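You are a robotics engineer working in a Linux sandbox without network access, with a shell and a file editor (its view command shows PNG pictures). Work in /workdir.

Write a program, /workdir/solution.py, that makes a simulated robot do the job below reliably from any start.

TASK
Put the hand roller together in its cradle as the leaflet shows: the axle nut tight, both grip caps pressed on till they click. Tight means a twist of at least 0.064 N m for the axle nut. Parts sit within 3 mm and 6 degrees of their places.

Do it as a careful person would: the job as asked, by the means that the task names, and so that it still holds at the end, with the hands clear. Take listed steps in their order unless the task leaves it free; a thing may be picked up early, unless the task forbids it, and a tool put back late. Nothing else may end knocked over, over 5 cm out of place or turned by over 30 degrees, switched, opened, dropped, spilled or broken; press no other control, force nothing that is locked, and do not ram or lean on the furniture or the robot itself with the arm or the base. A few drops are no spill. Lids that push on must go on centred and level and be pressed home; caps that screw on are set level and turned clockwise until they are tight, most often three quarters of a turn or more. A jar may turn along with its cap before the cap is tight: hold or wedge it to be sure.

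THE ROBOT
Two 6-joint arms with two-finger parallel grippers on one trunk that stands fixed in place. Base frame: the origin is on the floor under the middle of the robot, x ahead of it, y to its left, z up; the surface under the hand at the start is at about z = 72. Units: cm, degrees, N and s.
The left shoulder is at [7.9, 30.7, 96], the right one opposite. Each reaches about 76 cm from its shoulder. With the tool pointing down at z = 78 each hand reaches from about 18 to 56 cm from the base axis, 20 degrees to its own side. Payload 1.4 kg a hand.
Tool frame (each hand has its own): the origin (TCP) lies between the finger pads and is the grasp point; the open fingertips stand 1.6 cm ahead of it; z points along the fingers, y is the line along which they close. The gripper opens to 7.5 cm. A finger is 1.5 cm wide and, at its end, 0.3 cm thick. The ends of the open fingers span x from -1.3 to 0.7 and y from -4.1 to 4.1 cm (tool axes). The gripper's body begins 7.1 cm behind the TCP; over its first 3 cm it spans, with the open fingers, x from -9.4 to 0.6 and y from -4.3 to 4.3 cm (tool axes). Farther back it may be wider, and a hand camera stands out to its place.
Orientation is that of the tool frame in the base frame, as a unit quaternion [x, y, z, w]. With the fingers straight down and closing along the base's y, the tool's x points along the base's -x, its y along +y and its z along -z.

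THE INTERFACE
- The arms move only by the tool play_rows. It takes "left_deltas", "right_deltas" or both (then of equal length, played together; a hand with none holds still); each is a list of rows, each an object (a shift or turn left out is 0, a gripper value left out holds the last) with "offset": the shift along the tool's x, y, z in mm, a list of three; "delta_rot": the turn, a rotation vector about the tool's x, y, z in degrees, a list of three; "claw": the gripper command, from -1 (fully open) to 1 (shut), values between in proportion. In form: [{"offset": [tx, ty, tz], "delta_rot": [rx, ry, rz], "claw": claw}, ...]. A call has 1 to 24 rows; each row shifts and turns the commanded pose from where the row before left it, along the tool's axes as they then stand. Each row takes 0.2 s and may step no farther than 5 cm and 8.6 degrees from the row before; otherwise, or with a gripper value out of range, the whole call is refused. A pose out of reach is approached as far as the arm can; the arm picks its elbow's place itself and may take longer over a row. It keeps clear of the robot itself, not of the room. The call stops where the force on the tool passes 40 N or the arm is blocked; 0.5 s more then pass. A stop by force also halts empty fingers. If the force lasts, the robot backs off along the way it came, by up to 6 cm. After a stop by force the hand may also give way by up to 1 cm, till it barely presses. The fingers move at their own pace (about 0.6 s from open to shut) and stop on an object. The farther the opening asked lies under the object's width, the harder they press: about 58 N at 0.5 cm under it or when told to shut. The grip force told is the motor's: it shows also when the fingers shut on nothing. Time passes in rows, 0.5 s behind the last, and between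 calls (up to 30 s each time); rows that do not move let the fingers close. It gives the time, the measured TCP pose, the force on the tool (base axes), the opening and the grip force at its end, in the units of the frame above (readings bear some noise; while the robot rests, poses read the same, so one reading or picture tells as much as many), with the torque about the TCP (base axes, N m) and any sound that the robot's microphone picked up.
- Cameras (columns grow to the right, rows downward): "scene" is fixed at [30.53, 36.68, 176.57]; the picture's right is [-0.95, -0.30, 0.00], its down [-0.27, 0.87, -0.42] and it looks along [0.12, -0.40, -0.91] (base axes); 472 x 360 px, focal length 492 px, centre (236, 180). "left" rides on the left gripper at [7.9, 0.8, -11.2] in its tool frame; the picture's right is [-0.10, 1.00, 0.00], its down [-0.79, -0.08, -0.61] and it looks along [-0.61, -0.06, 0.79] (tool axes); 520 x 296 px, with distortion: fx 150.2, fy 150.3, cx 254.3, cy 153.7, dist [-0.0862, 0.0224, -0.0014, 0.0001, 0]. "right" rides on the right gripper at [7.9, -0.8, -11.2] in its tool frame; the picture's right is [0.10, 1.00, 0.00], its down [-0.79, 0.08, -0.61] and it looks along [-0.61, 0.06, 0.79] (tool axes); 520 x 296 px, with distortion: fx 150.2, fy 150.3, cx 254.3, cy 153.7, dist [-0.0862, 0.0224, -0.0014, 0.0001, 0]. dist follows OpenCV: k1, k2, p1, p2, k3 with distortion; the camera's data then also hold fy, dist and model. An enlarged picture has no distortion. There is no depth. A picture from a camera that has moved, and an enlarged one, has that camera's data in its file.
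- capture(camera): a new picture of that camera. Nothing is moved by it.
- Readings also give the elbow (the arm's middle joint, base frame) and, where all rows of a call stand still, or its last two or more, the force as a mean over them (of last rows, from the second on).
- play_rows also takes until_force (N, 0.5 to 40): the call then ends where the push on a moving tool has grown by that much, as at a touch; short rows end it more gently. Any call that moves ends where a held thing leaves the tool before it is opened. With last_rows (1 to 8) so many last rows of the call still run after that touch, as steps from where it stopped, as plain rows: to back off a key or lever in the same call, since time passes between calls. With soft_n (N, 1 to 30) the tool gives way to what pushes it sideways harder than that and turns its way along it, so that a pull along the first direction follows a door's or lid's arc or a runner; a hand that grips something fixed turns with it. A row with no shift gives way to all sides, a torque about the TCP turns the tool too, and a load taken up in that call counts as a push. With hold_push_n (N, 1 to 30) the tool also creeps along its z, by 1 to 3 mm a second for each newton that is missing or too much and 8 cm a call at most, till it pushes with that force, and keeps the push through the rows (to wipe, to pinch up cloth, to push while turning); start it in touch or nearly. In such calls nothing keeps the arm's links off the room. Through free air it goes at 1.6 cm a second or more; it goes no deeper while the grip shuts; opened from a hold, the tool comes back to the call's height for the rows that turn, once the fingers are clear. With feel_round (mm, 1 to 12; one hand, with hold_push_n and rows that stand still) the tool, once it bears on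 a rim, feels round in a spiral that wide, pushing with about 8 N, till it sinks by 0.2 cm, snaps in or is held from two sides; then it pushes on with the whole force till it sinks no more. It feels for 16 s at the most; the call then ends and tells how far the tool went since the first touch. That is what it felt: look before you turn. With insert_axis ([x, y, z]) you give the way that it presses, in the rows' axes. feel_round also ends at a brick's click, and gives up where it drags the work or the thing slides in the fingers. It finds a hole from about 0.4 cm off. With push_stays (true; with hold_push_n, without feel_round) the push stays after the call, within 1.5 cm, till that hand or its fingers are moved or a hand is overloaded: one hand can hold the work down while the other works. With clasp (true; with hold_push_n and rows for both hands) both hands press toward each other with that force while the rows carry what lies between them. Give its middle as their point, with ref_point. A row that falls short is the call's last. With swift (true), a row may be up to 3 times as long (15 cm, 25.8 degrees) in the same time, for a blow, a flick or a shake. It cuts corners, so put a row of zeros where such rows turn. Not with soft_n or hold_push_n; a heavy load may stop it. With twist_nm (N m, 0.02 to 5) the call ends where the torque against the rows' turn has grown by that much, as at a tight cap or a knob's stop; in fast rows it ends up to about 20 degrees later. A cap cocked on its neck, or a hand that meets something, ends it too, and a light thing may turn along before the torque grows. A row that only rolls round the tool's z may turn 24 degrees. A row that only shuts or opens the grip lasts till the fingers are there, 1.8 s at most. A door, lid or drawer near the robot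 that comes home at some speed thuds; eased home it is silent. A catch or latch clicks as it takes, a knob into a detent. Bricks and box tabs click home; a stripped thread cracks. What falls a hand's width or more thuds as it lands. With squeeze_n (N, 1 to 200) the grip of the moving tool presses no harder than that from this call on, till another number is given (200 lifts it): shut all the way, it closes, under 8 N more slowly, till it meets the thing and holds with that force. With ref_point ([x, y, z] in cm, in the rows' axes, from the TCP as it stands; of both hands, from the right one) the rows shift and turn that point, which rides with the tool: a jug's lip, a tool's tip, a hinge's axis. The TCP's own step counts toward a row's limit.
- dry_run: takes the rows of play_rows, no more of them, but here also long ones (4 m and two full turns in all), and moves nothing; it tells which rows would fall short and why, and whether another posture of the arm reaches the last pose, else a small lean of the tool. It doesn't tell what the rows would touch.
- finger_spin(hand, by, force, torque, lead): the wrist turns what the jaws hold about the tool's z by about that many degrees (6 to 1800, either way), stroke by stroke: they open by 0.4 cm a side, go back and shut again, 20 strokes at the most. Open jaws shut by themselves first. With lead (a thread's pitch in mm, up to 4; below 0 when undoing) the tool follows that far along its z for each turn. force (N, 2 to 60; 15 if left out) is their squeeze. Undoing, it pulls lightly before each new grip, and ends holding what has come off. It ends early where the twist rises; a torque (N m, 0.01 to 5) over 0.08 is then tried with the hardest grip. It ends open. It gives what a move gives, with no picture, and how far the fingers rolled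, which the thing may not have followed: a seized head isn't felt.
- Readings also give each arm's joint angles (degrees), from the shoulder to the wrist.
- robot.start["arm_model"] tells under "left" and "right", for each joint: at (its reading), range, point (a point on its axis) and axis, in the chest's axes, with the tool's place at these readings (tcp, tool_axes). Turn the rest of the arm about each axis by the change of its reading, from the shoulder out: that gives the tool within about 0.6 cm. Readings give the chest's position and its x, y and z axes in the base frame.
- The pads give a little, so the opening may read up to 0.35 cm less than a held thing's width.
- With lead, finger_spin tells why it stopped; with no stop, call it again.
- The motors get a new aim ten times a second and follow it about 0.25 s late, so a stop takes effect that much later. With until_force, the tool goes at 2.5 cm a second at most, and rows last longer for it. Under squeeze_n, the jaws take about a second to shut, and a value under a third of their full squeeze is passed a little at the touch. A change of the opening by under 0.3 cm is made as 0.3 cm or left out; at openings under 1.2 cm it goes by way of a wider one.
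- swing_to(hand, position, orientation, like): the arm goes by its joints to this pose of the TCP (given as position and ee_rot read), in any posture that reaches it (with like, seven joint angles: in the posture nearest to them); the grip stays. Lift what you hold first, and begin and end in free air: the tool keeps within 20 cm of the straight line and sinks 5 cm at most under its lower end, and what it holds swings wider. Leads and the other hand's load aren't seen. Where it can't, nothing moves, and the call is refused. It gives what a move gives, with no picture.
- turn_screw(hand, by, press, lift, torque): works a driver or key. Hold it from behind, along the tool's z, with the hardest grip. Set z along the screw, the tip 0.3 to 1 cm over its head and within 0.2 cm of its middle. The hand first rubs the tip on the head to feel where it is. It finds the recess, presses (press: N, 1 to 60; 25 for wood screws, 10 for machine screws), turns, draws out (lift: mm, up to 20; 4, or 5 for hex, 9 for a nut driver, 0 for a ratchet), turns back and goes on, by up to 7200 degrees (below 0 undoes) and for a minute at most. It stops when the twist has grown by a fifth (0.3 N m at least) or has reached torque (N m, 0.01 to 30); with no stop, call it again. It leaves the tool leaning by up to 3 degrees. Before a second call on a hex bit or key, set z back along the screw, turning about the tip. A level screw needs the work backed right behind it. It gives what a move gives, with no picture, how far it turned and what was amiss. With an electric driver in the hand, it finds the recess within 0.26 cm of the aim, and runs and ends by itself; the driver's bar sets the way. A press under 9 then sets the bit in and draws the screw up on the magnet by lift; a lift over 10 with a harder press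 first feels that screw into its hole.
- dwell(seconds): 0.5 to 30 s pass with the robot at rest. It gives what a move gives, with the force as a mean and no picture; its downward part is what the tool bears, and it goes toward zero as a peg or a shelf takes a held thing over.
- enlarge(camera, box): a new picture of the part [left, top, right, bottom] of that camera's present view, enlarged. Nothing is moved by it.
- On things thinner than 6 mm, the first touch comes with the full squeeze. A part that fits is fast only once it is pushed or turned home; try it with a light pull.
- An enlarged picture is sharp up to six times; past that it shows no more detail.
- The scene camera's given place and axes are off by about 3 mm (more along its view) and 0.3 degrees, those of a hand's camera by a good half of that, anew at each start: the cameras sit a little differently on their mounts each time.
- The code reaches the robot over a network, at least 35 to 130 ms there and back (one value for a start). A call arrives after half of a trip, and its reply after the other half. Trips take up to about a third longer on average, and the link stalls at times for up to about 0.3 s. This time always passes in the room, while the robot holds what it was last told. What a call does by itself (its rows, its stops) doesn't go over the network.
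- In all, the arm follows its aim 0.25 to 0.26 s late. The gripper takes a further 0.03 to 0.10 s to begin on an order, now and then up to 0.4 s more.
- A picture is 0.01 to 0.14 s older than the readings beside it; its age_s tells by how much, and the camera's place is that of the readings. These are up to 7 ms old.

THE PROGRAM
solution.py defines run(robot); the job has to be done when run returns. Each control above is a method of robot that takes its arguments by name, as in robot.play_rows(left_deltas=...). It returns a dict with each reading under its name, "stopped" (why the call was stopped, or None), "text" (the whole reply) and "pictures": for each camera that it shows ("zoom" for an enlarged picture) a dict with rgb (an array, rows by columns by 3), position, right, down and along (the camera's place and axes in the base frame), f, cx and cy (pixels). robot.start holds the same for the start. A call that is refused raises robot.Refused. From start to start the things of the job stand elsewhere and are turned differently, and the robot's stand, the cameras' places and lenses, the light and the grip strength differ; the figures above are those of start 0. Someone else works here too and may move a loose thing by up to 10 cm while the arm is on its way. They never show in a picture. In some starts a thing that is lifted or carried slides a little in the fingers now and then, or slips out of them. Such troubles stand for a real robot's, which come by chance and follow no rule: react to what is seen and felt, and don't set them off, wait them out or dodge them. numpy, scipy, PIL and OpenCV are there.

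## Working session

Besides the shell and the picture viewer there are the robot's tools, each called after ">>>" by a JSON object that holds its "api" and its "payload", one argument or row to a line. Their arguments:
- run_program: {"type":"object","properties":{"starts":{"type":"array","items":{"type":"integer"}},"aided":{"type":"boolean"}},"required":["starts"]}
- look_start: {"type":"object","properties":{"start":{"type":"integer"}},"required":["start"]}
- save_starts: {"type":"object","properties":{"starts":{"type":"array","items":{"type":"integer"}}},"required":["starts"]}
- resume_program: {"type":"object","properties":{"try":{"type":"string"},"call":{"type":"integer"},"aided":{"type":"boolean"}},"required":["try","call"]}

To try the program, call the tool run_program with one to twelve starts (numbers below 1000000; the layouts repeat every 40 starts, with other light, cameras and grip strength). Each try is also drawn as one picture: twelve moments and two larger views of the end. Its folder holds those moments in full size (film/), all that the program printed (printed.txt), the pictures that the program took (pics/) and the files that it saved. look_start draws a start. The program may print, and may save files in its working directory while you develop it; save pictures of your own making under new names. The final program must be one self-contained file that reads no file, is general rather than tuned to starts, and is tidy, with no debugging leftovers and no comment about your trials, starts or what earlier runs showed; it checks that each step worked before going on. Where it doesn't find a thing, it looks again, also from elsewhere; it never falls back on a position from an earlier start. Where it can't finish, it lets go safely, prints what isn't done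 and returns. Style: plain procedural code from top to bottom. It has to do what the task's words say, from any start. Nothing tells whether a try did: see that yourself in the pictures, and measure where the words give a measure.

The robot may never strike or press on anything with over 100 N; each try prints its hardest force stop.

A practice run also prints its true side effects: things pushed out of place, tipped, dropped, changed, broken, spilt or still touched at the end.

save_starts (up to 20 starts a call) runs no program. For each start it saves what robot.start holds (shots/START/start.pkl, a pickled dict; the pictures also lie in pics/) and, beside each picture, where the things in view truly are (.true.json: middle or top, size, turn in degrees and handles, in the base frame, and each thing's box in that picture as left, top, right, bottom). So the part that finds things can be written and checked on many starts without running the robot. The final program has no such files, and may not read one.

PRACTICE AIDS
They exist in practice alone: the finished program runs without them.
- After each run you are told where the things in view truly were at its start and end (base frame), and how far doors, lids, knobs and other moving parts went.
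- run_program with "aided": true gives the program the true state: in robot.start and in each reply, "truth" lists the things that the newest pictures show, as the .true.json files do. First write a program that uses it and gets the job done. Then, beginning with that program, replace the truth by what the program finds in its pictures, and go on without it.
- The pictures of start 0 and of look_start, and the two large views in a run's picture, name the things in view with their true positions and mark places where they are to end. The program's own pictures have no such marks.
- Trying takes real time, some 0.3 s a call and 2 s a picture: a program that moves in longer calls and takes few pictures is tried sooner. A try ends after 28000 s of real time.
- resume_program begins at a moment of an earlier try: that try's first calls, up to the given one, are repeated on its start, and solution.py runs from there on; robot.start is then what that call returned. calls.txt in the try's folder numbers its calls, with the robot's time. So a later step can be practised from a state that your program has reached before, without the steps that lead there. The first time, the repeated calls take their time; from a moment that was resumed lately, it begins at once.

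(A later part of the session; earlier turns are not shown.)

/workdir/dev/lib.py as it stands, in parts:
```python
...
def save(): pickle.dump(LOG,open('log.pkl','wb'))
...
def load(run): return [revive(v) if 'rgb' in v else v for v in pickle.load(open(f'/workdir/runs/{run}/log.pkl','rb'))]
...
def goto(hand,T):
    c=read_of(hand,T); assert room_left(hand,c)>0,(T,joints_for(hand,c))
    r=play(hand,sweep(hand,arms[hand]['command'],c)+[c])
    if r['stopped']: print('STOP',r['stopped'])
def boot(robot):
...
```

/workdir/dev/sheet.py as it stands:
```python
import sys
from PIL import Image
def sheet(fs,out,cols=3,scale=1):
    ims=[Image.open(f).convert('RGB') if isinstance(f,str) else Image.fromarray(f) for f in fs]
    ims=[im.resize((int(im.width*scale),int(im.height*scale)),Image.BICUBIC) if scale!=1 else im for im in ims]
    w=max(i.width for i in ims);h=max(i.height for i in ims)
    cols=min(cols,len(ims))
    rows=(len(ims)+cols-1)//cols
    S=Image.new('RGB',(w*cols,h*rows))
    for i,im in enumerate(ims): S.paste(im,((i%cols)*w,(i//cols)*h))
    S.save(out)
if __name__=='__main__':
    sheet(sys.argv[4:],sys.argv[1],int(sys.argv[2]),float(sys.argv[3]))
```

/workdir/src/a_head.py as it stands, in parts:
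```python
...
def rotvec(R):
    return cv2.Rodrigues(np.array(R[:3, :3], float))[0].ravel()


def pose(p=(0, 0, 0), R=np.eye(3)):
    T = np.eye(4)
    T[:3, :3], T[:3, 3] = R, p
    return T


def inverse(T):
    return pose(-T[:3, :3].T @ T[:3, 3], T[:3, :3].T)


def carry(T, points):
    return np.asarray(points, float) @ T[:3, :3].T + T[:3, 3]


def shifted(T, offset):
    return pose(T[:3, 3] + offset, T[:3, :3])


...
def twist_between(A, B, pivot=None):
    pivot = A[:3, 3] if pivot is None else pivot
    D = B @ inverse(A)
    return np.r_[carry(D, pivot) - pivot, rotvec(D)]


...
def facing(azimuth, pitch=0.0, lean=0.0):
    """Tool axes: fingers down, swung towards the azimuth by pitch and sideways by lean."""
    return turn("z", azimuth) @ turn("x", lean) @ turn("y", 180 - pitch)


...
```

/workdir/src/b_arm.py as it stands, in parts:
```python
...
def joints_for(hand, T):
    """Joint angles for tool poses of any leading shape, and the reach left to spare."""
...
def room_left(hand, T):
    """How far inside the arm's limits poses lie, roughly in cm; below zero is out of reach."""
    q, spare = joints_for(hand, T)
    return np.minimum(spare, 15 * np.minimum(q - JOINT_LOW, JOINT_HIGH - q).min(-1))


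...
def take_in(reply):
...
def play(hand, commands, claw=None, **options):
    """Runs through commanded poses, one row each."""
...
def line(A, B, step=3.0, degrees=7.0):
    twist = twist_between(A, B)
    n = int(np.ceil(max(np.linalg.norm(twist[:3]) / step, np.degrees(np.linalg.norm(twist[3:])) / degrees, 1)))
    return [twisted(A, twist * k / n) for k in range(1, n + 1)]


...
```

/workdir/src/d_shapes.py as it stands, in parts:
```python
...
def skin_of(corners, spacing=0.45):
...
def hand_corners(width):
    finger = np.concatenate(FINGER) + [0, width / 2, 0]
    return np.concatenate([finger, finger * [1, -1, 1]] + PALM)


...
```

```bash
cd /workdir; cut -c1-135 runs/009_start1/printed.txt | grep -v "every row" | head -70; cat > dev/t1.py <<'E'
import pickle,numpy as np
import matplotlib; matplotlib.use('Agg'); import matplotlib.pyplot as plt
D=pickle.load(open('/workdir/runs/009_start1/D.pkl','rb'))
c=np.degrees([d[0] for d in D]);r=np.degrees([d[1] for d in D])
f,a=plt.subplots(6,1,figsize=(14,10))
for j in range(6): a[j].plot(c[:,j]);a[j].plot(r[:,j],'.-');a[j].grid()
plt.tight_layout();plt.savefig('/workdir/pics/a.png')
print(np.diff([d[2] for d in D])[:10])
E
python3 dev/t1.py
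```

```text
left [48.  8.] [47.52  8.28] False
right [48.  8.] [47.77  8.27] False
origin [47.65  8.28 72.6 ]
time: 159.6
left_position: [47.59, 7.45, 87.65]
left_ee_rot: [0.733, 0.68, -0.004, 0.004]
left_contact_force: [6.5, -5.1, 1.0]
left_torque: [-0.02, 0.02, 0.06]
left_grip_width: 7.49
left_grip_force: 0.1
left_joint angles: [32.9, 56.2, 0.0, 45.1, 78.4, 89.4, -61.4]
left_elbow: [26.11, 16.99, 110.69]
right_position: [32.75, -37.1, 97.61]
right_ee_rot: [0.257, 0.966, -0.005, 0.007]
right_contact_force: [-0.1, -0.7, -0.2]
right_torque: [-0.05, -0.02, 0.02]
right_grip_width: 7.49
right_grip_force: 0.0
right_joint angles: [-16.6, 9.6, 0.0, 94.9, 74.7, 90.6, 13.2]
right_elbow: [12.09, -31.8, 122.01]
left joints allow a turn about the tool's z of: [50.0, -30.0]
chest position: [0.02, -0.01, 96.0]
chest axes: [[1.0, 0.0, 0.0], [0.0, 1.0, 0.0], [0.0, 0.0, 1.0]]
0 0 1 24 14.7 left hand would fall short: row 1 (row 1: the arm would meet the robot's body; short by 2.6 cm and 3.0 degrees; no clear 
0 0 1 22 15.1 left hand would fall short: row 1 (row 1: the arm would meet the robot's body; short by 2.7 cm and 3.0 degrees; no clear 
0 0 1 20 15.3 left hand would fall short: row 1 (row 1: the arm would meet the robot's body; short by 2.7 cm and 3.0 degrees; no clear 
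0 0 1 18 14.6 left hand would fall short: row 1 (row 1: the arm would meet the robot's body; short by 2.8 cm and 3.0 degrees; no clear 
0 0 1 16 13.8 left hand would fall short: row 1 (row 1: the arm would meet the robot's body; short by 2.9 cm and 3.0 degrees; no clear 
0 0 6 16 13.7 left hand would fall short: row 1 (row 1: the arm would meet the robot's body; short by 2.5 cm and 3.0 degrees; no clear 
0 0 12 16 10.3 left hand would fall short: row 1 (row 1: the arm would meet the robot's body; short by 2.0 cm and 3.0 degrees; no clear
-90 0 1 22 14.5 left hand would fall short: row 1 (row 1: the arm would meet the robot's body; short by 2.1 cm and 4.0 degrees; no clea
-90 0 1 20 14.8 left hand would fall short: row 1 (row 1: the arm would meet the robot's body; short by 6.7 cm and 11.0 degrees; no cle
-90 0 1 18 15.1 left hand would fall short: row 1 (row 1: the arm would meet the robot's body; short by 10.2 cm and 17.0 degrees; no cl
-90 0 1 16 15.3 left hand would fall short: row 1 (row 1: the arm would meet the robot's body; short by 12.2 cm and 20.0 degrees; no cl
-90 0 6 22 12.2 left hand would fall short: row 1 (row 1: the arm would meet the robot's body; short by 1.9 cm and 4.0 degrees; no clea
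-90 0 6 20 12.5 left hand would fall short: row 1 (row 1: the arm would meet the robot's body; short by 4.8 cm and 9.0 degrees; no clea
-90 0 6 18 12.7 left hand would fall short: row 1 (row 1: the arm would meet the robot's body; short by 7.2 cm and 13.0 degrees; no cle
-90 0 6 16 12.9 left hand would fall short: row 1 (row 1: the arm would meet the robot's body; short by 9.5 cm and 17.0 degrees; no cle
-90 0 12 20 9.4 left hand would fall short: row 1 (row 1: the arm would meet the robot's body; short by 1.7 cm and 4.0 degrees; no clea
-90 0 12 18 9.6 left hand would fall short: row 1 (row 1: the arm would meet the robot's body; short by 4.5 cm and 9.0 degrees; no clea
-90 0 12 16 9.8 left hand would fall short: row 1 (row 1: the arm would meet the robot's body; short by 6.8 cm and 14.0 degrees; no cle
-150 20 1 24 6.1 left hand would fall short: row 1 (row 1: the arm would meet the robot's body; short by 5.1 cm and 19.0 degrees; no cl
-150 20 1 22 6.9 left hand would fall short: row 1 (row 1: the arm would meet the robot's body; short by 6.9 cm and 26.0 degrees; no cl
-150 20 1 20 7.7 left hand would fall short: row 1 (row 1: the arm would meet the robot's body; short by 8.6 cm and 31.0 degrees; no cl
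-150 20 1 18 8.6 left hand would fall short: row 1 (row 1: the arm would meet the robot's body; short by 10.4 cm and 36.0 degrees; no c
-150 20 1 16 9.5 left hand would fall short: row 1 (row 1: the arm would meet the robot's body; short by 12.3 cm and 41.0 degrees; no c
-150 20 6 22 6.9 left hand would fall short: row 1 (row 1: the arm would meet the robot's body; short by 2.6 cm and 10.0 degrees; no cl
-150 20 6 20 7.7 left hand would fall short: row 1 (row 1: the arm would meet the robot's body; short by 5.0 cm and 20.0 degrees; no cl
-150 20 6 18 8.6 left hand would fall short: row 1 (row 1: the arm would meet the robot's body; short by 7.4 cm and 28.0 degrees; no cl
-150 20 6 16 9.5 left hand would fall short: row 1 (row 1: the arm would meet the robot's body; short by 9.5 cm and 35.0 degrees; no cl
-150 20 12 18 8.6 left hand would fall short: row 1 (row 1: the arm would meet the robot's body; short by 4.0 cm and 17.0 degrees; no c
-150 20 12 16 9.5 left hand would fall short: row 1 (row 1: the arm would meet the robot's body; short by 6.0 cm and 26.0 degrees; no c
Traceback (most recent call last):
  File "solution.py", line 28, in run
    goto(h,pose([-8,5,20],facing(-140,30)))
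    ~~~~^^^^^^^^^^^^^^^^^^^^^^^^^^^^^^^^^^^
  File "/workdir/dev/lib.py", line 27, in goto
    c=read_of(hand,T); assert room_left(hand,c)>0,(T,joints_for(hand,c))
                              ^^^^^^^^^^^^^^^^^^^
AssertionError: (array([[ 0.66,  0.64, -0.38, -8.  ],
       [ 0.56, -0.77, -0.32,  5.  ],
       [-0.5 ,  0.  , -0.87, 20.  ],
       [ 0.  ,  0.  ,  0.  ,  1.  ]]), (array([-0.37,  0.58,  1.3 ,  1.54, -0.46,  2.22]), np.float64(7.087277020552456)))Traceback (most recent call last):
  File "/workdir/dev/t1.py", line 2, in <module>
    import matplotlib; matplotlib.use('Agg'); import matplotlib.pyplot as plt
    ^^^^^^^^^^^^^^^^^
ModuleNotFoundError: No module named 'matplotlib'
```

```bash
cd /workdir; cat > dev/plot.py <<'E'
import cv2,numpy as np
COL=[(200,0,0),(0,120,0),(0,0,220),(200,120,0),(150,0,150),(0,150,150),(0,0,0)]
def panel(series,w=1300,h=170,title='',xs=None):
    im=np.full((h,w,3),255,np.uint8)
    lo=min(np.nanmin(s) for s in series);hi=max(np.nanmax(s) for s in series)+1e-9
    st=10**np.floor(np.log10((hi-lo)/2)); st*= 2 if (hi-lo)/st>10 else 1
    Y=lambda v:(h-8-(np.asarray(v)-lo)/(hi-lo)*(h-16))
    for g in np.arange(np.ceil(lo/st),hi/st)*st:
        cv2.line(im,(40,int(Y(g))),(w,int(Y(g))),(220,220,220));cv2.putText(im,'%.3g'%g,(0,int(Y(g))+4),0,0.35,(0,0,0))
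    for s,c in zip(series,COL):
        x=np.arange(len(s)) if xs is None else np.array(xs)
        P=np.c_[45+(x-x.min())/max(np.ptp(x),1e-9)*(w-50),Y(s)].astype(np.int32)
        cv2.polylines(im,[P],False,c,1)
        for p in P: cv2.circle(im,tuple(map(int,p)),1,c,-1)
    cv2.putText(im,title,(60,12),0,0.45,(0,0,0)); im[-1]=0
    return im
def plot(panels,out='/workdir/pics/a.png'): cv2.imwrite(out,np.vstack(panels)[...,::-1])
E
cat > dev/t1.py <<'E'
import pickle,numpy as np
from plot import *
D=pickle.load(open('/workdir/runs/009_start1/D.pkl','rb'))
c=np.degrees([d[0] for d in D]);r=np.degrees([d[1] for d in D])
plot([panel([c[:,j],r[:,j]],h=160) for j in range(6)]+[panel(list(np.array([d[3] for d in D]).T),h=130)])
print(np.diff([d[2] for d in D])[:10])
E
cd dev; python3 t1.py
```

```text
[0.8 0.8 0.8 0.8 0.7 0.8 0.8 0.8 0.8 0.8]
```

View /workdir/pics/a.png

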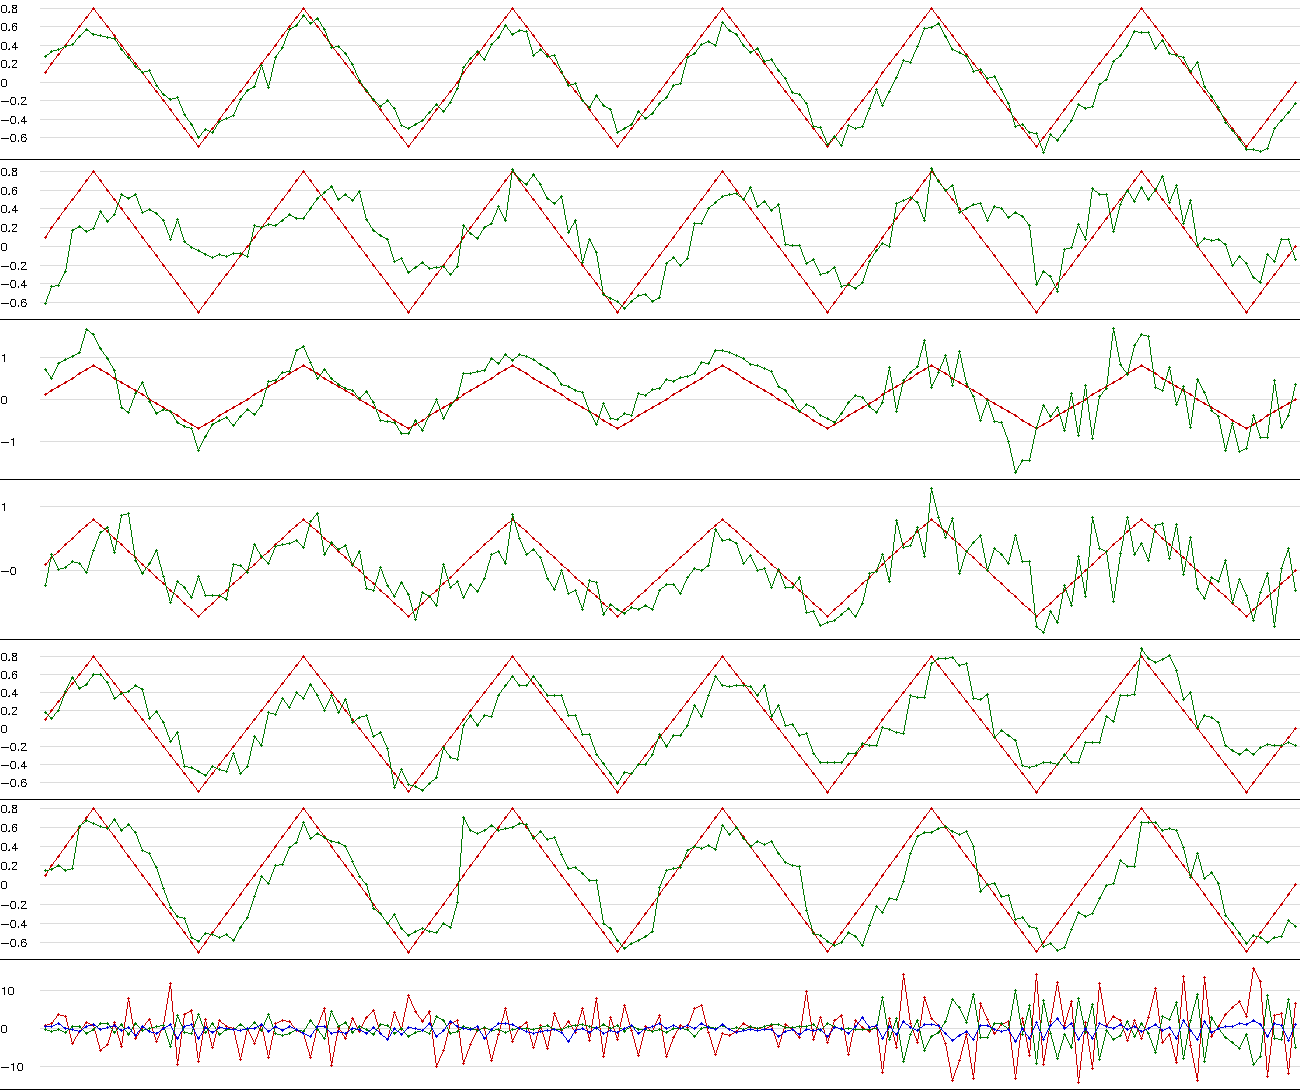

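```bash
cd /workdir; cat > solution.py <<'E'
import sys; sys.path.insert(0,'/workdir/dev')
from lib import *
def Q(hand,T): return joints_for(hand,T)[0]
def run(robot):
    boot(robot)
    h='left'
    goto('right',pose([-15,-45,25],facing(-30,0)))
    rng=np.random.default_rng(0)
    D=[]
    def note(tag):
        e=twist_between(arms[h]['command'],arms[h]['read'])
        D.append((tag,np.r_[e[:3]*10,np.degrees(e[3:])],arms[h]['read'][:3,3].copy(),np.array(world['reply']['left_joint angles']),arms[h]['force']))
    T=pose([5,6,16],facing(-20,25))
    goto(h,T); C=arms[h]['command']
    for k in range(15): play(h,[C]); note('still1')
    for k in range(10): play(h,[C]*6); note('still6')
    for k in range(10): take_in(robot.dwell(seconds=1)); note('dwell')
    for k in range(20): play(h,[shifted(C,[0,0,-.03*k])]); note('down.3')
    C=arms[h]['command']
    for k in range(20): play(h,[shifted(C,[0,0,-.1*k])]); note('down1')
    for k in range(12):
        play(h,[shifted(C,[0,0,1.])]*2); play(h,line(arms[h]['command'],shifted(C,[0,0,-1.]),0.2)); note('updown')
    for k in range(12):
        play(h,[shifted(C,[0,0,1.])]*2); play(h,line(arms[h]['command'],shifted(C,[0,0,-1.]),3)); note('updownfast')
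    for k in range(20):
        play(h,[shifted(arms[h]['command'],[.03,0,0])]); note('x.3')
    for k in range(20):
        play(h,[shifted(arms[h]['command'],[0,.03,0])]); note('y.3')
    pickle.dump(D,open('D.pkl','wb'))
    for d in D: print(*d)
    R=[]
    goto(h,pose([-15,10,25],facing(-30,0)))
    while len(R)<500:
        T=pose(np.array([rng.uniform(18,30),rng.uniform(-5,48),72.6+rng.uniform(0,14)*rng.uniform(0,1)])-world['origin'],facing(rng.uniform(-180,180),rng.uniform(-30,45),rng.uniform(-10,10)))
        if room_left(h,T)<0.5: continue
        P=carry(T,hand_corners(7.5))+world['origin']
        if P[:,0].min()>22: continue
        step=inverse(arms[h]['command'])@T
        r=robot.dry_run(left_deltas=[{"offset": (10 * step[:3, 3]).tolist(), "delta_rot": np.degrees(rotvec(step)).tolist()}])
        R.append((shifted(T,world['origin']),r['text']))
    pickle.dump(R,open('R.pkl','wb'))
    save()
E
```

```text
(no output)
```

>>> {"api": "run_program", "payload": {
  "starts": [1]
}}

```text
start 1: the program ran to its end; ended at 229 s after 670 calls; force stops 0; side effects: none; picture: runs/010_start1/film.png
truly, at the start (base frame, cm): nylon bush middle [51.7, 24.2, 73.3], turned 124.0 degrees; roller core middle [32.5, 14.5, 76.1], turned -86.0 degrees; rubber sleeve middle [44.0, 13.7, 76.1], turned -171.0 degrees; nylon bush middle [51.0, 32.0, 73.3], turned 90.0 degrees; wooden grip middle [42.4, -18.8, 73.7], turned 99.0 degrees; side arm middle [31.3, -3.3, 74.3], turned -76.0 degrees; axle nut middle [45.3, -28.3, 73.1], turned 90.0 degrees; grip cap middle [43.5, 1.1, 73.2], turned 73.0 degrees; grip cap middle [45.2, 7.2, 73.2], turned 141.0 degrees; project board middle [47.5, 8.0, 74.3], turned -90.0 degrees; roller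 frame middle [53.0, 6.3, 77.7], turned -90.0 degrees
truly, at the end (base frame, cm): nylon bush middle [51.7, 24.2, 73.3], turned 124.0 degrees; roller core middle [32.5, 14.5, 76.1], turned -86.0 degrees; rubber sleeve middle [44.0, 13.7, 76.1], turned -171.0 degrees; nylon bush middle [51.0, 32.0, 73.3], turned 90.0 degrees; wooden grip middle [42.4, -18.8, 73.7], turned 99.0 degrees; side arm middle [31.3, -3.3, 74.3], turned -76.0 degrees; axle nut middle [45.3, -28.3, 73.1], turned 90.0 degrees; grip cap middle [43.5, 1.1, 73.2], turned 73.0 degrees; grip cap middle [45.2, 7.2, 73.2], turned 141.0 degrees; project board middle [47.5, 8.0, 74.3], turned -90.0 degrees; roller frame middle [53.0, 6.3, 77.7], turned -90.0 degrees
12 14.74] [18.5 38.4  0.  78.8 37.1 88.9 -6. ] [-3.7  0.9  0. ]
x.3 [-2.09  6.52  1.05  0.05 -0.43  0.08] [ 5.37  6.07 14.72] [18.6 38.6  0.  78.4 37.2 88.9 -6. ] [-2.3  0.8  0.9]
y.3 [-2.09  6.22  1.05  0.05 -0.43  0.08] [ 5.37  6.07 14.72] [18.6 38.6  0.  78.4 37.2 88.9 -6. ] [-2.5  0.6  0.5]
y.3 [-1.99  6.32  1.05  0.05 -0.43  0.08] [ 5.38  6.11 14.72] [18.5 38.6  0.  78.4 37.2 88.9 -6. ] [-1.2 -0.5 -0.7]
y.3 [-1.99  6.02  1.05  0.05 -0.43  0.08] [ 5.38  6.11 14.72] [18.5 38.6  0.  78.4 37.2 88.9 -6. ] [-1.1 -0.6 -0.1]
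y.3 [-1.89  6.42  0.95  0.05 -0.43  0.08] [ 5.39  6.18 14.71] [18.4 38.6  0.  78.4 37.2 88.9 -6. ] [-1.9  0.2 -0.6]
y.3 [-1.79  6.42  0.95  0.16 -0.45  0.1 ] [ 5.4   6.21 14.71] [18.4 38.6  0.  78.4 37.2 88.9 -6.1] [-5.1  1.1 -0.9]
y.3 [-1.89  6.02  1.15  0.13 -0.45  0.21] [ 5.39  6.2  14.73] [18.4 38.6  0.  78.4 37.2 88.9 -6.1] [-1.3 -0.1  1.2]
y.3 [-1.89  5.72  1.05  0.13 -0.45  0.21] [ 5.39  6.2  14.72] [18.4 38.6  0.  78.4 37.2 88.9 -6.1] [-0.9 -0.7  0.3]
y.3 [-1.89  5.42  1.05  0.13 -0.45  0.21] [ 5.39  6.2  14.72] [18.4 38.6  0.  78.4 37.2 88.9 -6.1] [-0.9  0.9  0.3]
y.3 [-1.89  5.22  1.05  0.02 -0.42  0.19] [ 5.39  6.21 14.72] [18.4 38.6  0.  78.4 37.2 88.9 -6.1] [-0.7  0.2  0.4]
y.3 [-0.99  6.42  1.05  0.13 -0.45  0.21] [ 5.48  6.36 14.72] [18.2 38.6  0.  78.4 37.2 88.8 -6.3] [ 1.3 -0.7  1.3]
y.3 [-0.99  6.12  0.85  0.13 -0.45  0.21] [ 5.48  6.36 14.7 ] [18.2 38.6  0.  78.4 37.2 88.9 -6.2] [-0.2  0.3 -0.3]
y.3 [-0.99  5.82  0.85  0.13 -0.45  0.21] [ 5.48  6.36 14.7 ] [18.2 38.6  0.  78.4 37.2 88.9 -6.2] [ 0.1 -0.7  0.4]
y.3 [-0.99  5.62  0.65  0.24 -0.47  0.24] [ 5.48  6.37 14.68] [18.2 38.6  0.  78.4 37.2 88.8 -6.3] [-0.3  0.6  0.3]
y.3 [-1.09  5.32  0.65  0.24 -0.47  0.24] [ 5.47  6.37 14.68] [18.2 38.6  0.  78.4 37.2 88.8 -6.3] [ 0.1 -0.6  0.6]
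y.3 [-1.09  5.92  0.75  0.24 -0.47  0.24] [ 5.47  6.46 14.69] [18.1 38.6  0.  78.4 37.2 88.8 -6.4] [-1.1 -0.1  0.5]
y.3 [-1.09  5.62  0.75  0.24 -0.47  0.24] [ 5.47  6.46 14.69] [18.1 38.6  0.  78.4 37.2 88.8 -6.4] [-1.2  0.5 -0.5]
y.3 [-1.09  5.32  0.75  0.24 -0.47  0.24] [ 5.47  6.46 14.69] [18.1 38.6  0.  78.4 37.2 88.8 -6.4] [-0.4 -0.9  0.4]
y.3 [-1.09  5.12  0.75  0.24 -0.47  0.24] [ 5.47  6.47 14.69] [18.1 38.6  0.  78.4 37.2 88.8 -6.4] [-0.4  0.   1. ]
y.3 [-1.09  5.02  0.95  0.16 -0.45  0.1 ] [ 5.47  6.49 14.71] [18.  38.6  0.  78.4 37.2 88.7 -6.5] [ 8.3 -2.6  0.5]
y.3 [-0.99  5.42  0.65  0.24 -0.47  0.24] [ 5.48  6.56 14.68] [17.9 38.6  0.  78.4 37.2 88.7 -6.5] [ 0.1 -0.2  0.2]
```

```bash
cd /workdir; sed -n 4,110p runs/010_start1/printed.txt | awk '{print}' | sed 's/  */ /g' | cut -d']' -f1,2,4
```

```text
still1 [-0.99 3.52 3.25 0.02 -0.17 0.42] [ 4.88 5.77 16.51] [-1.2 0.3 0.7
still1 [-0.99 3.52 3.15 0.02 -0.17 0.42] [ 4.88 5.77 16.5 ] [-2.9 1. 0.5
still1 [-0.99 3.42 3.15 0.02 -0.17 0.42] [ 4.88 5.76 16.5 ] [-1.8 0.1 0.1
still1 [-0.99 3.42 3.15 0.02 -0.17 0.42] [ 4.88 5.76 16.5 ] [-2.2 1.8 0.3
still1 [-0.99 3.42 3.15 0.02 -0.17 0.42] [ 4.88 5.76 16.5 ] [-1.9 1.5 -0.5
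still1 [-0.99 3.42 3.15 0.02 -0.17 0.42] [ 4.88 5.76 16.5 ] [-1.9 1.3 -0.4
still1 [-0.89 3.42 3.15 0.02 -0.17 0.42] [ 4.89 5.76 16.5 ] [-3.5 1.3 -0.1
still1 [-0.89 3.32 3.15 0.02 -0.17 0.42] [ 4.89 5.75 16.5 ] [-2.2 1.3 -0.6
still1 [-0.89 3.32 3.15 0.02 -0.17 0.42] [ 4.89 5.75 16.5 ] [-1.7 0.6 0. 
still1 [-0.89 3.32 3.15 0.02 -0.17 0.42] [ 4.89 5.75 16.5 ] [-1.9 -0.1 -0.6
still1 [-0.89 3.32 3.15 0.02 -0.17 0.42] [ 4.89 5.75 16.5 ] [-2. 0.5 -0.3
still1 [-0.89 3.22 3.15 0.02 -0.17 0.42] [ 4.89 5.74 16.5 ] [-1.4 0.4 0.7
still1 [-0.89 3.22 3.15 0.02 -0.17 0.42] [ 4.89 5.74 16.5 ] [-1.5 0.6 0.6
still1 [-0.89 3.22 3.15 0.02 -0.17 0.42] [ 4.89 5.74 16.5 ] [-1.7 1.5 -0.3
still1 [-0.89 3.22 3.15 0.05 -0.17 0.31] [ 4.89 5.74 16.5 ] [-2.6 0.9 0.2
still6 [-0.89 3.12 3.15 0.05 -0.17 0.31] [ 4.89 5.73 16.5 ] [-2.6 0.1 -0.5
still6 [-0.89 3.12 3.15 0.05 -0.17 0.31] [ 4.89 5.73 16.5 ] [-1.4 0.9 0.6
still6 [-0.89 3.12 3.15 0.05 -0.17 0.31] [ 4.89 5.73 16.5 ] [-1.4 0.7 -0.4
still6 [-0.79 3.02 3.05 0.05 -0.17 0.31] [ 4.9 5.72 16.49] [-1.6 0.2 -0.1
still6 [-0.79 3.02 3.05 0.05 -0.17 0.31] [ 4.9 5.72 16.49] [-2.7 0.8 0.7
still6 [-0.79 3.02 3.05 0.05 -0.17 0.31] [ 4.9 5.72 16.49] [-0.9 0.5 -0.2
still6 [-0.99 3.02 3.15 0.05 -0.17 0.31] [ 4.88 5.72 16.5 ] [-1.7 1.2 0. 
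still6 [-0.99 3.02 3.15 0.05 -0.17 0.31] [ 4.88 5.72 16.5 ] [-1.5 0.3 0.7
still6 [-0.99 3.02 3.15 0.05 -0.17 0.31] [ 4.88 5.72 16.5 ] [-2.2 0.5 -0.3
still6 [-0.99 2.92 3.15 0.05 -0.17 0.31] [ 4.88 5.71 16.5 ] [-1.4 0. 0.7
dwell [-0.99 2.92 3.05 0.05 -0.17 0.31] [ 4.88 5.71 16.49] [-1.5 0.5 0.7
dwell [-0.99 2.92 3.05 0.05 -0.17 0.31] [ 4.88 5.71 16.49] [-0.6 0.6 -0.3
dwell [-0.99 2.92 3.05 0.05 -0.17 0.31] [ 4.88 5.71 16.49] [-0.8 1.2 0.6
dwell [-0.89 2.92 3.05 0.05 -0.17 0.31] [ 4.89 5.71 16.49] [-1.9 0.9 0.7
dwell [-0.89 2.82 3.05 0.05 -0.17 0.31] [ 4.89 5.7 16.49] [-1.3 0. 0. 
dwell [-0.89 2.82 3.05 0.05 -0.17 0.31] [ 4.89 5.7 16.49] [-1. 0.6 0.4
dwell [-0.89 2.82 3.05 0.05 -0.17 0.31] [ 4.89 5.7 16.49] [-1.4 0.3 -0.4
dwell [-0.89 2.82 2.95 0.05 -0.17 0.31] [ 4.89 5.7 16.48] [-1.4 1.9 0.1
dwell [-0.89 2.82 2.95 0.05 -0.17 0.31] [ 4.89 5.7 16.48] [-1.6 0.3 -0.3
dwell [-0.89 2.82 2.95 0.05 -0.17 0.31] [ 4.89 5.7 16.48] [-1. 0.5 0.5
down.3 [-0.89 2.72 2.95 0.05 -0.17 0.31] [ 4.89 5.69 16.48] [-0.8 0.8 0.2
down.3 [-1.09 1.72 3.25 -0.01 -0.05 0.17] [ 4.87 5.59 16.48] [-1.9 1.5 -0.4
down.3 [-0.69 2.02 2.65 -0.01 -0.05 0.17] [ 4.91 5.62 16.39] [-3.1 1.4 -0.7
down.3 [-0.59 1.82 2.25 0.1 -0.07 0.2 ] [ 4.92 5.6 16.32] [ 4.3 -1.3 -0.2
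down.3 [-0.69 1.72 2.45 0.1 -0.07 0.2 ] [ 4.91 5.59 16.31] [-1.4 0.5 -0.2
down.3 [ 0.31 0.52 2.95 -0.04 -0.29 0.05] [ 5.01 5.47 16.33] [0.4 0.5 1.3
down.3 [ 0.31 0.52 3.25 -0.04 -0.29 0.05] [ 5.01 5.47 16.33] [ 0.1 -0.1 0.3
down.3 [ 0.61 0.32 3.15 -0.04 -0.29 0.05] [ 5.04 5.45 16.29] [-0.3 0.5 0.6
down.3 [ 0.71 2.32 2.95 -0.06 -0.29 0.16] [ 5.05 5.65 16.24] [ 9.1 -3.3 1.1
down.3 [ 0.11 0.52 2.75 -0.04 -0.29 0.05] [ 4.98 5.47 16.19] [ 9.4 -3.1 1.7
down.3 [-0.09 0.72 2.35 -0.01 -0.18 0.04] [ 4.97 5.49 16.12] [ 1.2 -0.1 0. 
down.3 [ 0.41 2.32 2.25 -0.06 -0.29 0.16] [ 5.02 5.65 16.08] [ 1.8 0.5 -1.2
down.3 [-0.29 0.32 1.75 -0.01 -0.18 0.04] [ 4.95 5.45 16. ] [-11. 4.9 -1.1
down.3 [ 0.01 1.12 1.95 -0.01 -0.18 0.04] [ 4.98 5.53 15.99] [-7.5 2.4 -1.2
down.3 [-0.09 0.42 2.35 -0.04 -0.29 0.05] [ 4.97 5.46 16. ] [ 7. -1.9 0.5
down.3 [ 0.11 0.52 2.25 -0.01 -0.18 0.04] [ 4.98 5.47 15.96] [ 0.4 -0.3 0.5
down.3 [ 0.61 0.12 2.25 -0.04 -0.29 0.05] [ 5.04 5.43 15.93] [-1. -0.1 0.6
down.3 [ 0.51 0.12 2.55 -0.04 -0.29 0.05] [ 5.03 5.43 15.93] [-0.5 0.4 1.3
down.3 [ 0.51 0.12 2.75 -0.04 -0.29 0.05] [ 5.03 5.43 15.92] [-0.6 -0.6 1.9
down.3 [ 0.51 0.12 3.05 -0.04 -0.29 0.05] [ 5.03 5.43 15.92] [-0.8 -0.3 1. 
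down1 [ 0.51 0.12 3.05 -0.04 -0.29 0.05] [ 5.03 5.43 15.92] [-0.8 0.3 1. 
down1 [ 0.41 0.32 3.05 -0.06 -0.4 0.05] [ 5.02 5.45 15.82] [0.1 0.1 1.3
down1 [ 0.71 0.32 3.25 -0.06 -0.4 0.05] [ 5.05 5.45 15.74] [-1. -0.1 0.7
down1 [ 0.71 0.32 4.25 -0.06 -0.4 0.05] [ 5.05 5.45 15.74] [ 0.5 -1.3 1. 
down1 [ 1.11 0.22 4.85 -0.09 -0.51 0.06] [ 5.09 5.44 15.7 ] [-0.7 -0.3 1.2
down1 [ 1.11 0.22 5.95 -0.09 -0.51 0.06] [ 5.09 5.44 15.71] [0.5 0.5 1.4
down1 [ 1.71 -0.08 5.05 -0.09 -0.51 0.06] [ 5.15 5.41 15.52] [ 1.4 -0.4 0.6
down1 [ 1.11 0.32 4.55 -0.06 -0.4 0.05] [ 5.09 5.45 15.37] [0.5 0.6 0.5
down1 [ 1.31 -0.38 4.75 -0.06 -0.4 0.05] [ 5.11 5.38 15.29] [-3. 1.6 1.4
down1 [ 1.11 0.32 3.65 -0.04 -0.29 0.05] [ 5.09 5.45 15.08] [0.2 0.4 1.2
down1 [ 1.11 0.22 4.35 -0.06 -0.4 0.05] [ 5.09 5.44 15.05] [ 0.7 -0.2 1.1
down1 [ 1.11 -0.08 4.75 -0.06 -0.4 0.05] [ 5.09 5.41 14.99] [-0.1 -0.2 0.9
down1 [ 1.41 -0.18 5.15 -0.17 -0.49 -0.08] [ 5.12 5.4 14.93] [0.3 0.7 0.7
down1 [ 1.61 -0.18 4.55 -0.15 -0.38 -0.08] [ 5.14 5.4 14.77] [-0.5 0.7 1.3
down1 [ 2.21 1.12 5.45 -0.09 -0.4 0.16] [ 5.2 5.53 14.76] [-0.4 -0.6 1.3
down1 [ 2.41 1.52 3.85 -0.06 -0.29 0.16] [ 5.22 5.57 14.5 ] [ 7.8 -4. 1.3
down1 [ 2.21 0.92 4.15 -0.09 -0.4 0.16] [ 5.2 5.51 14.43] [ 9. -3. 0.6
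down1 [ 1.41 -0.38 3.45 -0.04 -0.29 0.05] [ 5.12 5.38 14.26] [-6.2 1.9 0.5
down1 [ 2.21 0.02 4.25 -0.06 -0.4 0.05] [ 5.2 5.42 14.24] [ 0. -0.2 1.4
down1 [ 1.81 -0.68 3.95 -0.06 -0.4 0.05] [ 5.16 5.35 14.11] [ 6.9 -1.3 1.3
updown [-0.39 0.92 0.95 0.12 -0.07 0.09] [ 4.94 5.51 14.71] [ 1. -1.1 1.1
updown [ 0.91 0.82 4.25 -0.09 -0.51 0.06] [ 5.07 5.5 15.04] [ 0.8 -0.1 1.7
updown [ 0.61 0.62 3.95 -0.06 -0.4 0.05] [ 5.04 5.48 15.01] [ 0.4 -0.2 1.8
updown [ 1.21 1.52 2.55 0.05 -0.43 0.08] [ 5.1 5.57 14.87] [-0.1 0.5 1.5
updown [ 1.01 2.02 2.55 -0.06 -0.4 0.05] [ 5.08 5.62 14.87] [ 1. -0.4 1.9
updown [-0.19 3.52 0.65 0.1 -0.18 0.09] [ 4.96 5.77 14.68] [ 2.4 -0.6 1. 
updown [-0.09 4.12 3.05 0.05 -0.43 0.08] [ 4.97 5.83 14.92] [ 1.7 -0.3 1.3
updown [-1.39 4.52 1.55 0.12 -0.07 0.09] [ 4.84 5.87 14.77] [ 2.3 -0.1 0.2
updown [-0.39 4.02 3.35 0.02 -0.53 0.08] [ 4.94 5.82 14.95] [0.9 0.3 0.3
updown [-1.39 5.02 2.75 0.07 -0.32 0.07] [ 4.84 5.92 14.89] [-0.1 0.3 1.3
updown [-0.59 6.02 3.35 -0. -0.53 0.19] [ 4.92 6.02 14.95] [0.4 0.2 1.5
updown [-0.59 6.82 2.65 0.02 -0.42 0.19] [ 4.92 6.1 14.88] [-0.7 -1.1 1.5
updownfast [-1.19 7.32 0.45 0.02 -0.42 0.19] [ 4.86 6.15 14.66] [ 2.5 -0.7 1.4
updownfast [-0.09 7.72 2.45 -0. -0.53 0.19] [ 4.97 6.19 14.86] [ 3.5 -1.5 1.6
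updownfast [-1.39 7.62 1.95 0.13 -0.56 0.11] [ 4.84 6.18 14.81] [ 5.7 -0.7 0.9
updownfast [-1.29 8.12 1.55 -0. -0.53 0.19] [ 4.85 6.23 14.77] [-6.9 2.2 1.1
updownfast [-1.09 7.72 1.95 0.11 -0.67 0.11] [ 4.87 6.19 14.81] [0.7 0.2 2.4
updownfast [-0.19 7.52 2.95 -0.03 -0.78 0.06] [ 4.96 6.17 14.91] [-0.2 0. 1.2
updownfast [-1.79 7.02 1.55 0.05 -0.54 -0.03] [ 4.8 6.12 14.77] [ 2.2 -1.2 1.5
updownfast [-0.39 7.32 2.05 0.11 -0.67 0.11] [ 4.94 6.15 14.82] [-0.7 0.2 1.6
updownfast [-1.69 7.82 2.15 0.05 -0.43 0.08] [ 4.8 6.2 14.83] [ 1.1 -0.7 2.1
updownfast [ 1.01 7.62 3.75 0.08 -0.8 0.09] [ 5.08 6.18 14.99] [ 0. -0.6 1.5
updownfast [-1.79 7.42 1.15 0.07 -0.43 -0.03] [ 4.8 6.16 14.73] [ 7.1 -2. 1.7
updownfast [ 0.91 7.52 3.35 0.08 -0.8 0.09] [ 5.07 6.17 14.95] [ 3. -1.1 2.1
x.3 [ 0.31 7.12 2.85 0.11 -0.67 0.11] [ 5.04 6.13 14.9 ] [-0.6 0.3 0.3
x.3 [ 0.01 7.12 2.85 0.11 -0.67 0.11] [ 5.04 6.13 14.9 ] [-0.3 0.1 0.7
x.3 [-0.29 7.02 2.85 0.11 -0.67 0.11] [ 5.04 6.12 14.9 ] [-1. 0. 0.5
x.3 [-0.69 7.22 2.65 0.11 -0.67 0.11] [ 5.03 6.14 14.88] [-0.2 -0.4 0.8
x.3 [-1.19 8.02 1.25 0.05 -0.43 0.08] [ 5.01 6.22 14.74] [-10.1 2.6 -1.8
x.3 [-1.59 7.42 1.25 0.05 -0.43 0.08] [ 5. 6.16 14.74] [-3.2 0.8 -0.6
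x.3 [-1.89 7.42 1.25 0.05 -0.43 0.08] [ 5. 6.16 14.74] [-3.3 0.6 -0.3
x.3 [-0.89 7.12 1.05 0.05 -0.43 0.08] [ 5.12 6.13 14.72] [-2.7 1.6 0.2
```

```bash
cd /workdir; cat > dev/t1.py <<'E'
from lib import *
from scipy.optimize import differential_evolution
R=pickle.load(open('/workdir/runs/010_start1/R.pkl','rb'))
T=np.array([r[0] for r in R]); bad=np.array(["robot's body" in r[1] for r in R]); ok=np.array(['every row' in r[1] for r in R])
print(bad.sum(),ok.sum()); print(set(r[1][:90] for r,b,o in zip(R,bad,ok) if not b and not o))
parts=[skin_of(f+[0,3.75,0],1.0) for f in FINGER]; parts=[np.concatenate(parts+[p*[1,-1,1] for p in parts])]+[skin_of(p,1.0) for p in PALM]
W=[np.einsum('nij,pj->npi',T[:,:3,:3],p)+T[:,None,:3,3] for p in parts]
def gaps(x):
    return np.array([np.max([w[...,0]-x[0],np.abs(w[...,1])-x[1],x[2]-w[...,2],w[...,2]-x[3]],0).min(1) for w in W]).T
def cost(x):
    g=(gaps(x)-np.r_[0,x[4:]]).min(1)
    return np.sum(np.sqrt(np.maximum(g[bad]+.1,0)))+np.sum(np.sqrt(np.maximum(.1-g[ok],0)))
r=differential_evolution(cost,[(14,20),(38,46),(72,86),(84,93)]+[(-3,2)]*4,maxiter=25,popsize=6,seed=0,polish=False)
print(r.x,r.fun); G=gaps(r.x); g=(G-np.r_[0,r.x[4:]]).min(1); print(np.sort(g[bad])[-15:],np.sort(g[ok])[:15])
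for i in np.argsort(-np.where(bad,g,-9))[:8]: print(G[i],T[i,:3,3],T[i,:3,2],T[i,:3,0])
E
cd dev; time python3 t1.py
```

```text
238 258
{'left hand would fall short: row 1 (row 1: joint 6 at its end (1 is at the shoulder); short'}
[16.44 43.29 78.15 86.29 -0.78  0.57 -2.95 -0.79] 15.999196844400167
[-0.08 -0.04  0.11  0.11  0.12  0.15  0.2   0.27  0.28  0.87  1.29  1.43  1.54  2.25  2.68] [-0.93 -0.53 -0.09 -0.01 -0.01  0.01  0.03  0.04  0.05  0.09  0.11  0.14  0.18  0.18  0.2 ]
[2.9  3.31 3.25 4.25 2.37] [26.65 34.76 72.91] [ 0.21  0.64 -0.74] [-0.31 -0.68 -0.67]
[2.58 3.15 4.22 3.55 1.46] [25.73 30.33 72.88] [ 0.14  0.61 -0.78] [-0.41 -0.68 -0.6 ]
[3.12 3.23 3.42 2.98 0.75] [27.03 21.27 72.65] [ 0.28  0.37 -0.88] [-0.42 -0.78 -0.46]
[2.45 2.73 3.47 2.82 0.64] [26.14 23.47 75.45] [ 0.23  0.62 -0.75] [-0.41 -0.64 -0.66]
[2.   2.97 6.54 1.43 0.5 ] [18.69 47.25 72.78] [ 0.27 -0.33 -0.91] [ 0.45 -0.79  0.42]
[5.15 4.94 4.32 2.81 0.08] [28.65 32.12 72.65] [ 0.33  0.43 -0.84] [-0.61 -0.57 -0.54]
[ 4.71  4.65  5.33  2.34 -0.51] [27.71  2.94 75.62] [ 0.28  0.22 -0.94] [-0.66 -0.66 -0.35]
[0.27 3.27 7.49 5.52 3.06] [18.23 33.11 84.34] [ 0.4  -0.07 -0.91] [-0.92  0.   -0.4 ]
real	0m19.641s
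user	0m9.433s
sys	0m9.490s
```

```bash
cd /workdir; cat > dev/t1.py <<'E'
from lib import *
R=pickle.load(open('/workdir/runs/010_start1/R.pkl','rb'))
T=np.array([r[0] for r in R]); bad=np.array(["robot's body" in r[1] for r in R]); ok=np.array(['every row' in r[1] for r in R])
parts=[skin_of(f+[0,3.75,0],1.0) for f in FINGER]; parts=[np.concatenate(parts+[p*[1,-1,1] for p in parts])]+[skin_of(p,1.0) for p in PALM]
W=[np.einsum('nij,pj->npi',T[:,:3,:3],p)+T[:,None,:3,3] for p in parts]
x=[16.5,43.3,78.1,86.3]
G=np.array([np.max([w[...,0]-x[0],np.abs(w[...,1])-x[1],x[2]-w[...,2],w[...,2]-x[3]],0).min(1) for w in W]).T
g=G.min(1)
world['origin']=np.zeros(3)
q,sp=joints_for('left',T)
for i in np.argsort(-np.where(bad,g,-9))[:14]: print(G[i],np.degrees(q[i]).round(),carry(T[i],[8,0,-12]),R[i][1][70:110])
print()
for i in np.argsort(-np.where(ok,q[:,2],-9))[:12]: print(G[i],np.degrees(q[i]).round(),carry(T[i],[8,0,-12]))
print(np.sort(g[ok])[:40])
E
cd dev; time python3 t1.py
```

```text
[2.84 3.24 3.19 4.19 2.31] [ -9.  24. 158. -10.  42. -73.] [21.71 21.67 76.43] 's body; short by 8.9 cm and 32.0 degree
[2.52 3.09 4.2  3.49 1.39] [-19.  25. 150.  10.  38. -84.] [20.78 17.57 77.41] 's body; short by 7.7 cm and 28.0 degree
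[3.06 3.17 3.36 2.92 0.69] [-32.  23. 150.   5.  28. -92.] [20.3  10.56 79.57] 's body; short by 5.9 cm and 22.0 degree
[2.39 2.67 3.44 2.76 0.58] [ -38.   24.  141.   30.   39. -104.] [20.11 10.91 79.18] 's body; short by 5.8 cm and 25.0 degree
[1.99 2.96 6.53 1.42 0.44] [ 77.  40. 130.  26. -20. -41.] [19.09 44.88 87.  ] 's body; short by 12.8 cm and 49.0 degre
[0.24 3.26 7.47 5.5  3.05] [ 24. -44. 163.  41. -13.  22.] [ 6.12 33.97 92.13] 's body; short by 10.4 cm and 17.0 degre
[0.09 0.96 2.76 2.45 0.7 ] [ -4.  18. 160.   1.  38. -75.] [19.97 22.53 78.25] 's body; short by 8.5 cm and 31.0 degree
[0.06 1.14 3.44 3.37 1.55] [-56.  32. 134. -17. -21.  15.] [20.9  10.55 78.95] 's body; short by 0.9 cm and 1.0 degrees
[5.09 4.88 4.26 2.75 0.02] [ -7.  22. 158. -18.  28. -47.] [19.75 22.31 78.36] 's body; short by 7.1 cm and 21.0 degree
[-0.15  0.63  4.28  4.11  5.46] [ 61.  36. 128.  36. -11. -53.] [24.81 41.97 88.5 ] 's body; short by 3.7 cm and 15.0 degree
[ 0.05  0.12  2.19  1.27 -0.15] [ -9.   3. 160.  14.  -2. -20.] [10.29 24.8  88.32] 's body; short by 2.5 cm and 4.0 degrees
[-0.18  1.41  4.88  4.76  2.93] [-60.  26. 113.  32.  -6. -14.] [15.32  7.3  91.81] 's body; short by 0.4 cm and 0.0 degrees
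[-0.19  0.63  2.23  3.96  4.34] [-67.  41.  97.  53.  13.  22.] [21.71  7.74 93.23] 's body; short by 0.9 cm and 2.0 degrees
[-0.2   0.32  4.07  3.4   1.4 ] [ 23. -10. 157.  21.   6. -17.] [13.63 29.89 90.13] 's body; short by 7.7 cm and 21.0 degree

[-0.58 -0.98  0.15  0.24  2.43] [ 33.  16. 163.  -7. -17.  92.] [15.61 48.7  81.8 ]
[ 1.58  2.09  5.73  2.22 -0.63] [ 29. -29. 163.  23. -27.  41.] [10.66 38.51 88.61]
[ 2.13  2.23  5.59  1.29 -0.75] [ 40. -23. 162.  13. -36.  62.] [13.71 44.5  87.36]
[ 1.32  1.16  0.79  0.41 -0.52] [ 33.  16. 162.  -7. -38.  83.] [17.2  45.34 78.54]
[ 3.57  3.34  2.99  1.73 -0.71] [-40.  16. 160. -36.  -5.   8.] [18.82 21.11 80.24]
[3.4  3.93 4.51 6.22 4.79] [ 15.  15. 160. -13.  22. -62.] [24.04 25.93 80.9 ]
[3.82 4.35 5.57 8.21 7.85] [ 19.   9. 159. -14.  37. -65.] [27.13 30.6  80.92]
[ 5.36  4.8   3.65  2.39 -0.3 ] [-38.  16. 158. -32.   2.   7.] [19.31 21.72 80.76]
[0.28 1.13 2.8  4.87 6.99] [-15.   2. 157.  24.  28.  76.] [22.68 38.9  95.85]
[ 3.01  2.77  1.78  1.28 -0.57] [-46.  24. 157. -42.   0.   4.] [18.42 18.55 78.25]
[1.29 2.36 4.49 4.63 2.95] [  7.  21. 155.   4.  -3. -72.] [22.3  19.89 85.04]
[ 0.83  1.9   4.25  8.37 10.13] [-14.  16. 155.   2. -24.  97.] [29.61 33.56 81.52]
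[-1.79 -0.98 -0.87 -0.81 -0.76 -0.75 -0.71 -0.63 -0.62 -0.57 -0.52 -0.4  -0.37 -0.3  -0.27 -0.19 -0.15 -0.1  -0.08 -0.07 -0.05 -0.03  0.04  0.04  0.06  0.07  0.12  0.14
  0.16  0.17  0.18  0.2   0.2   0.22  0.23  0.24  0.25  0.27  0.28  0.28]
real	0m1.071s
user	0m1.038s
sys	0m0.127s
```

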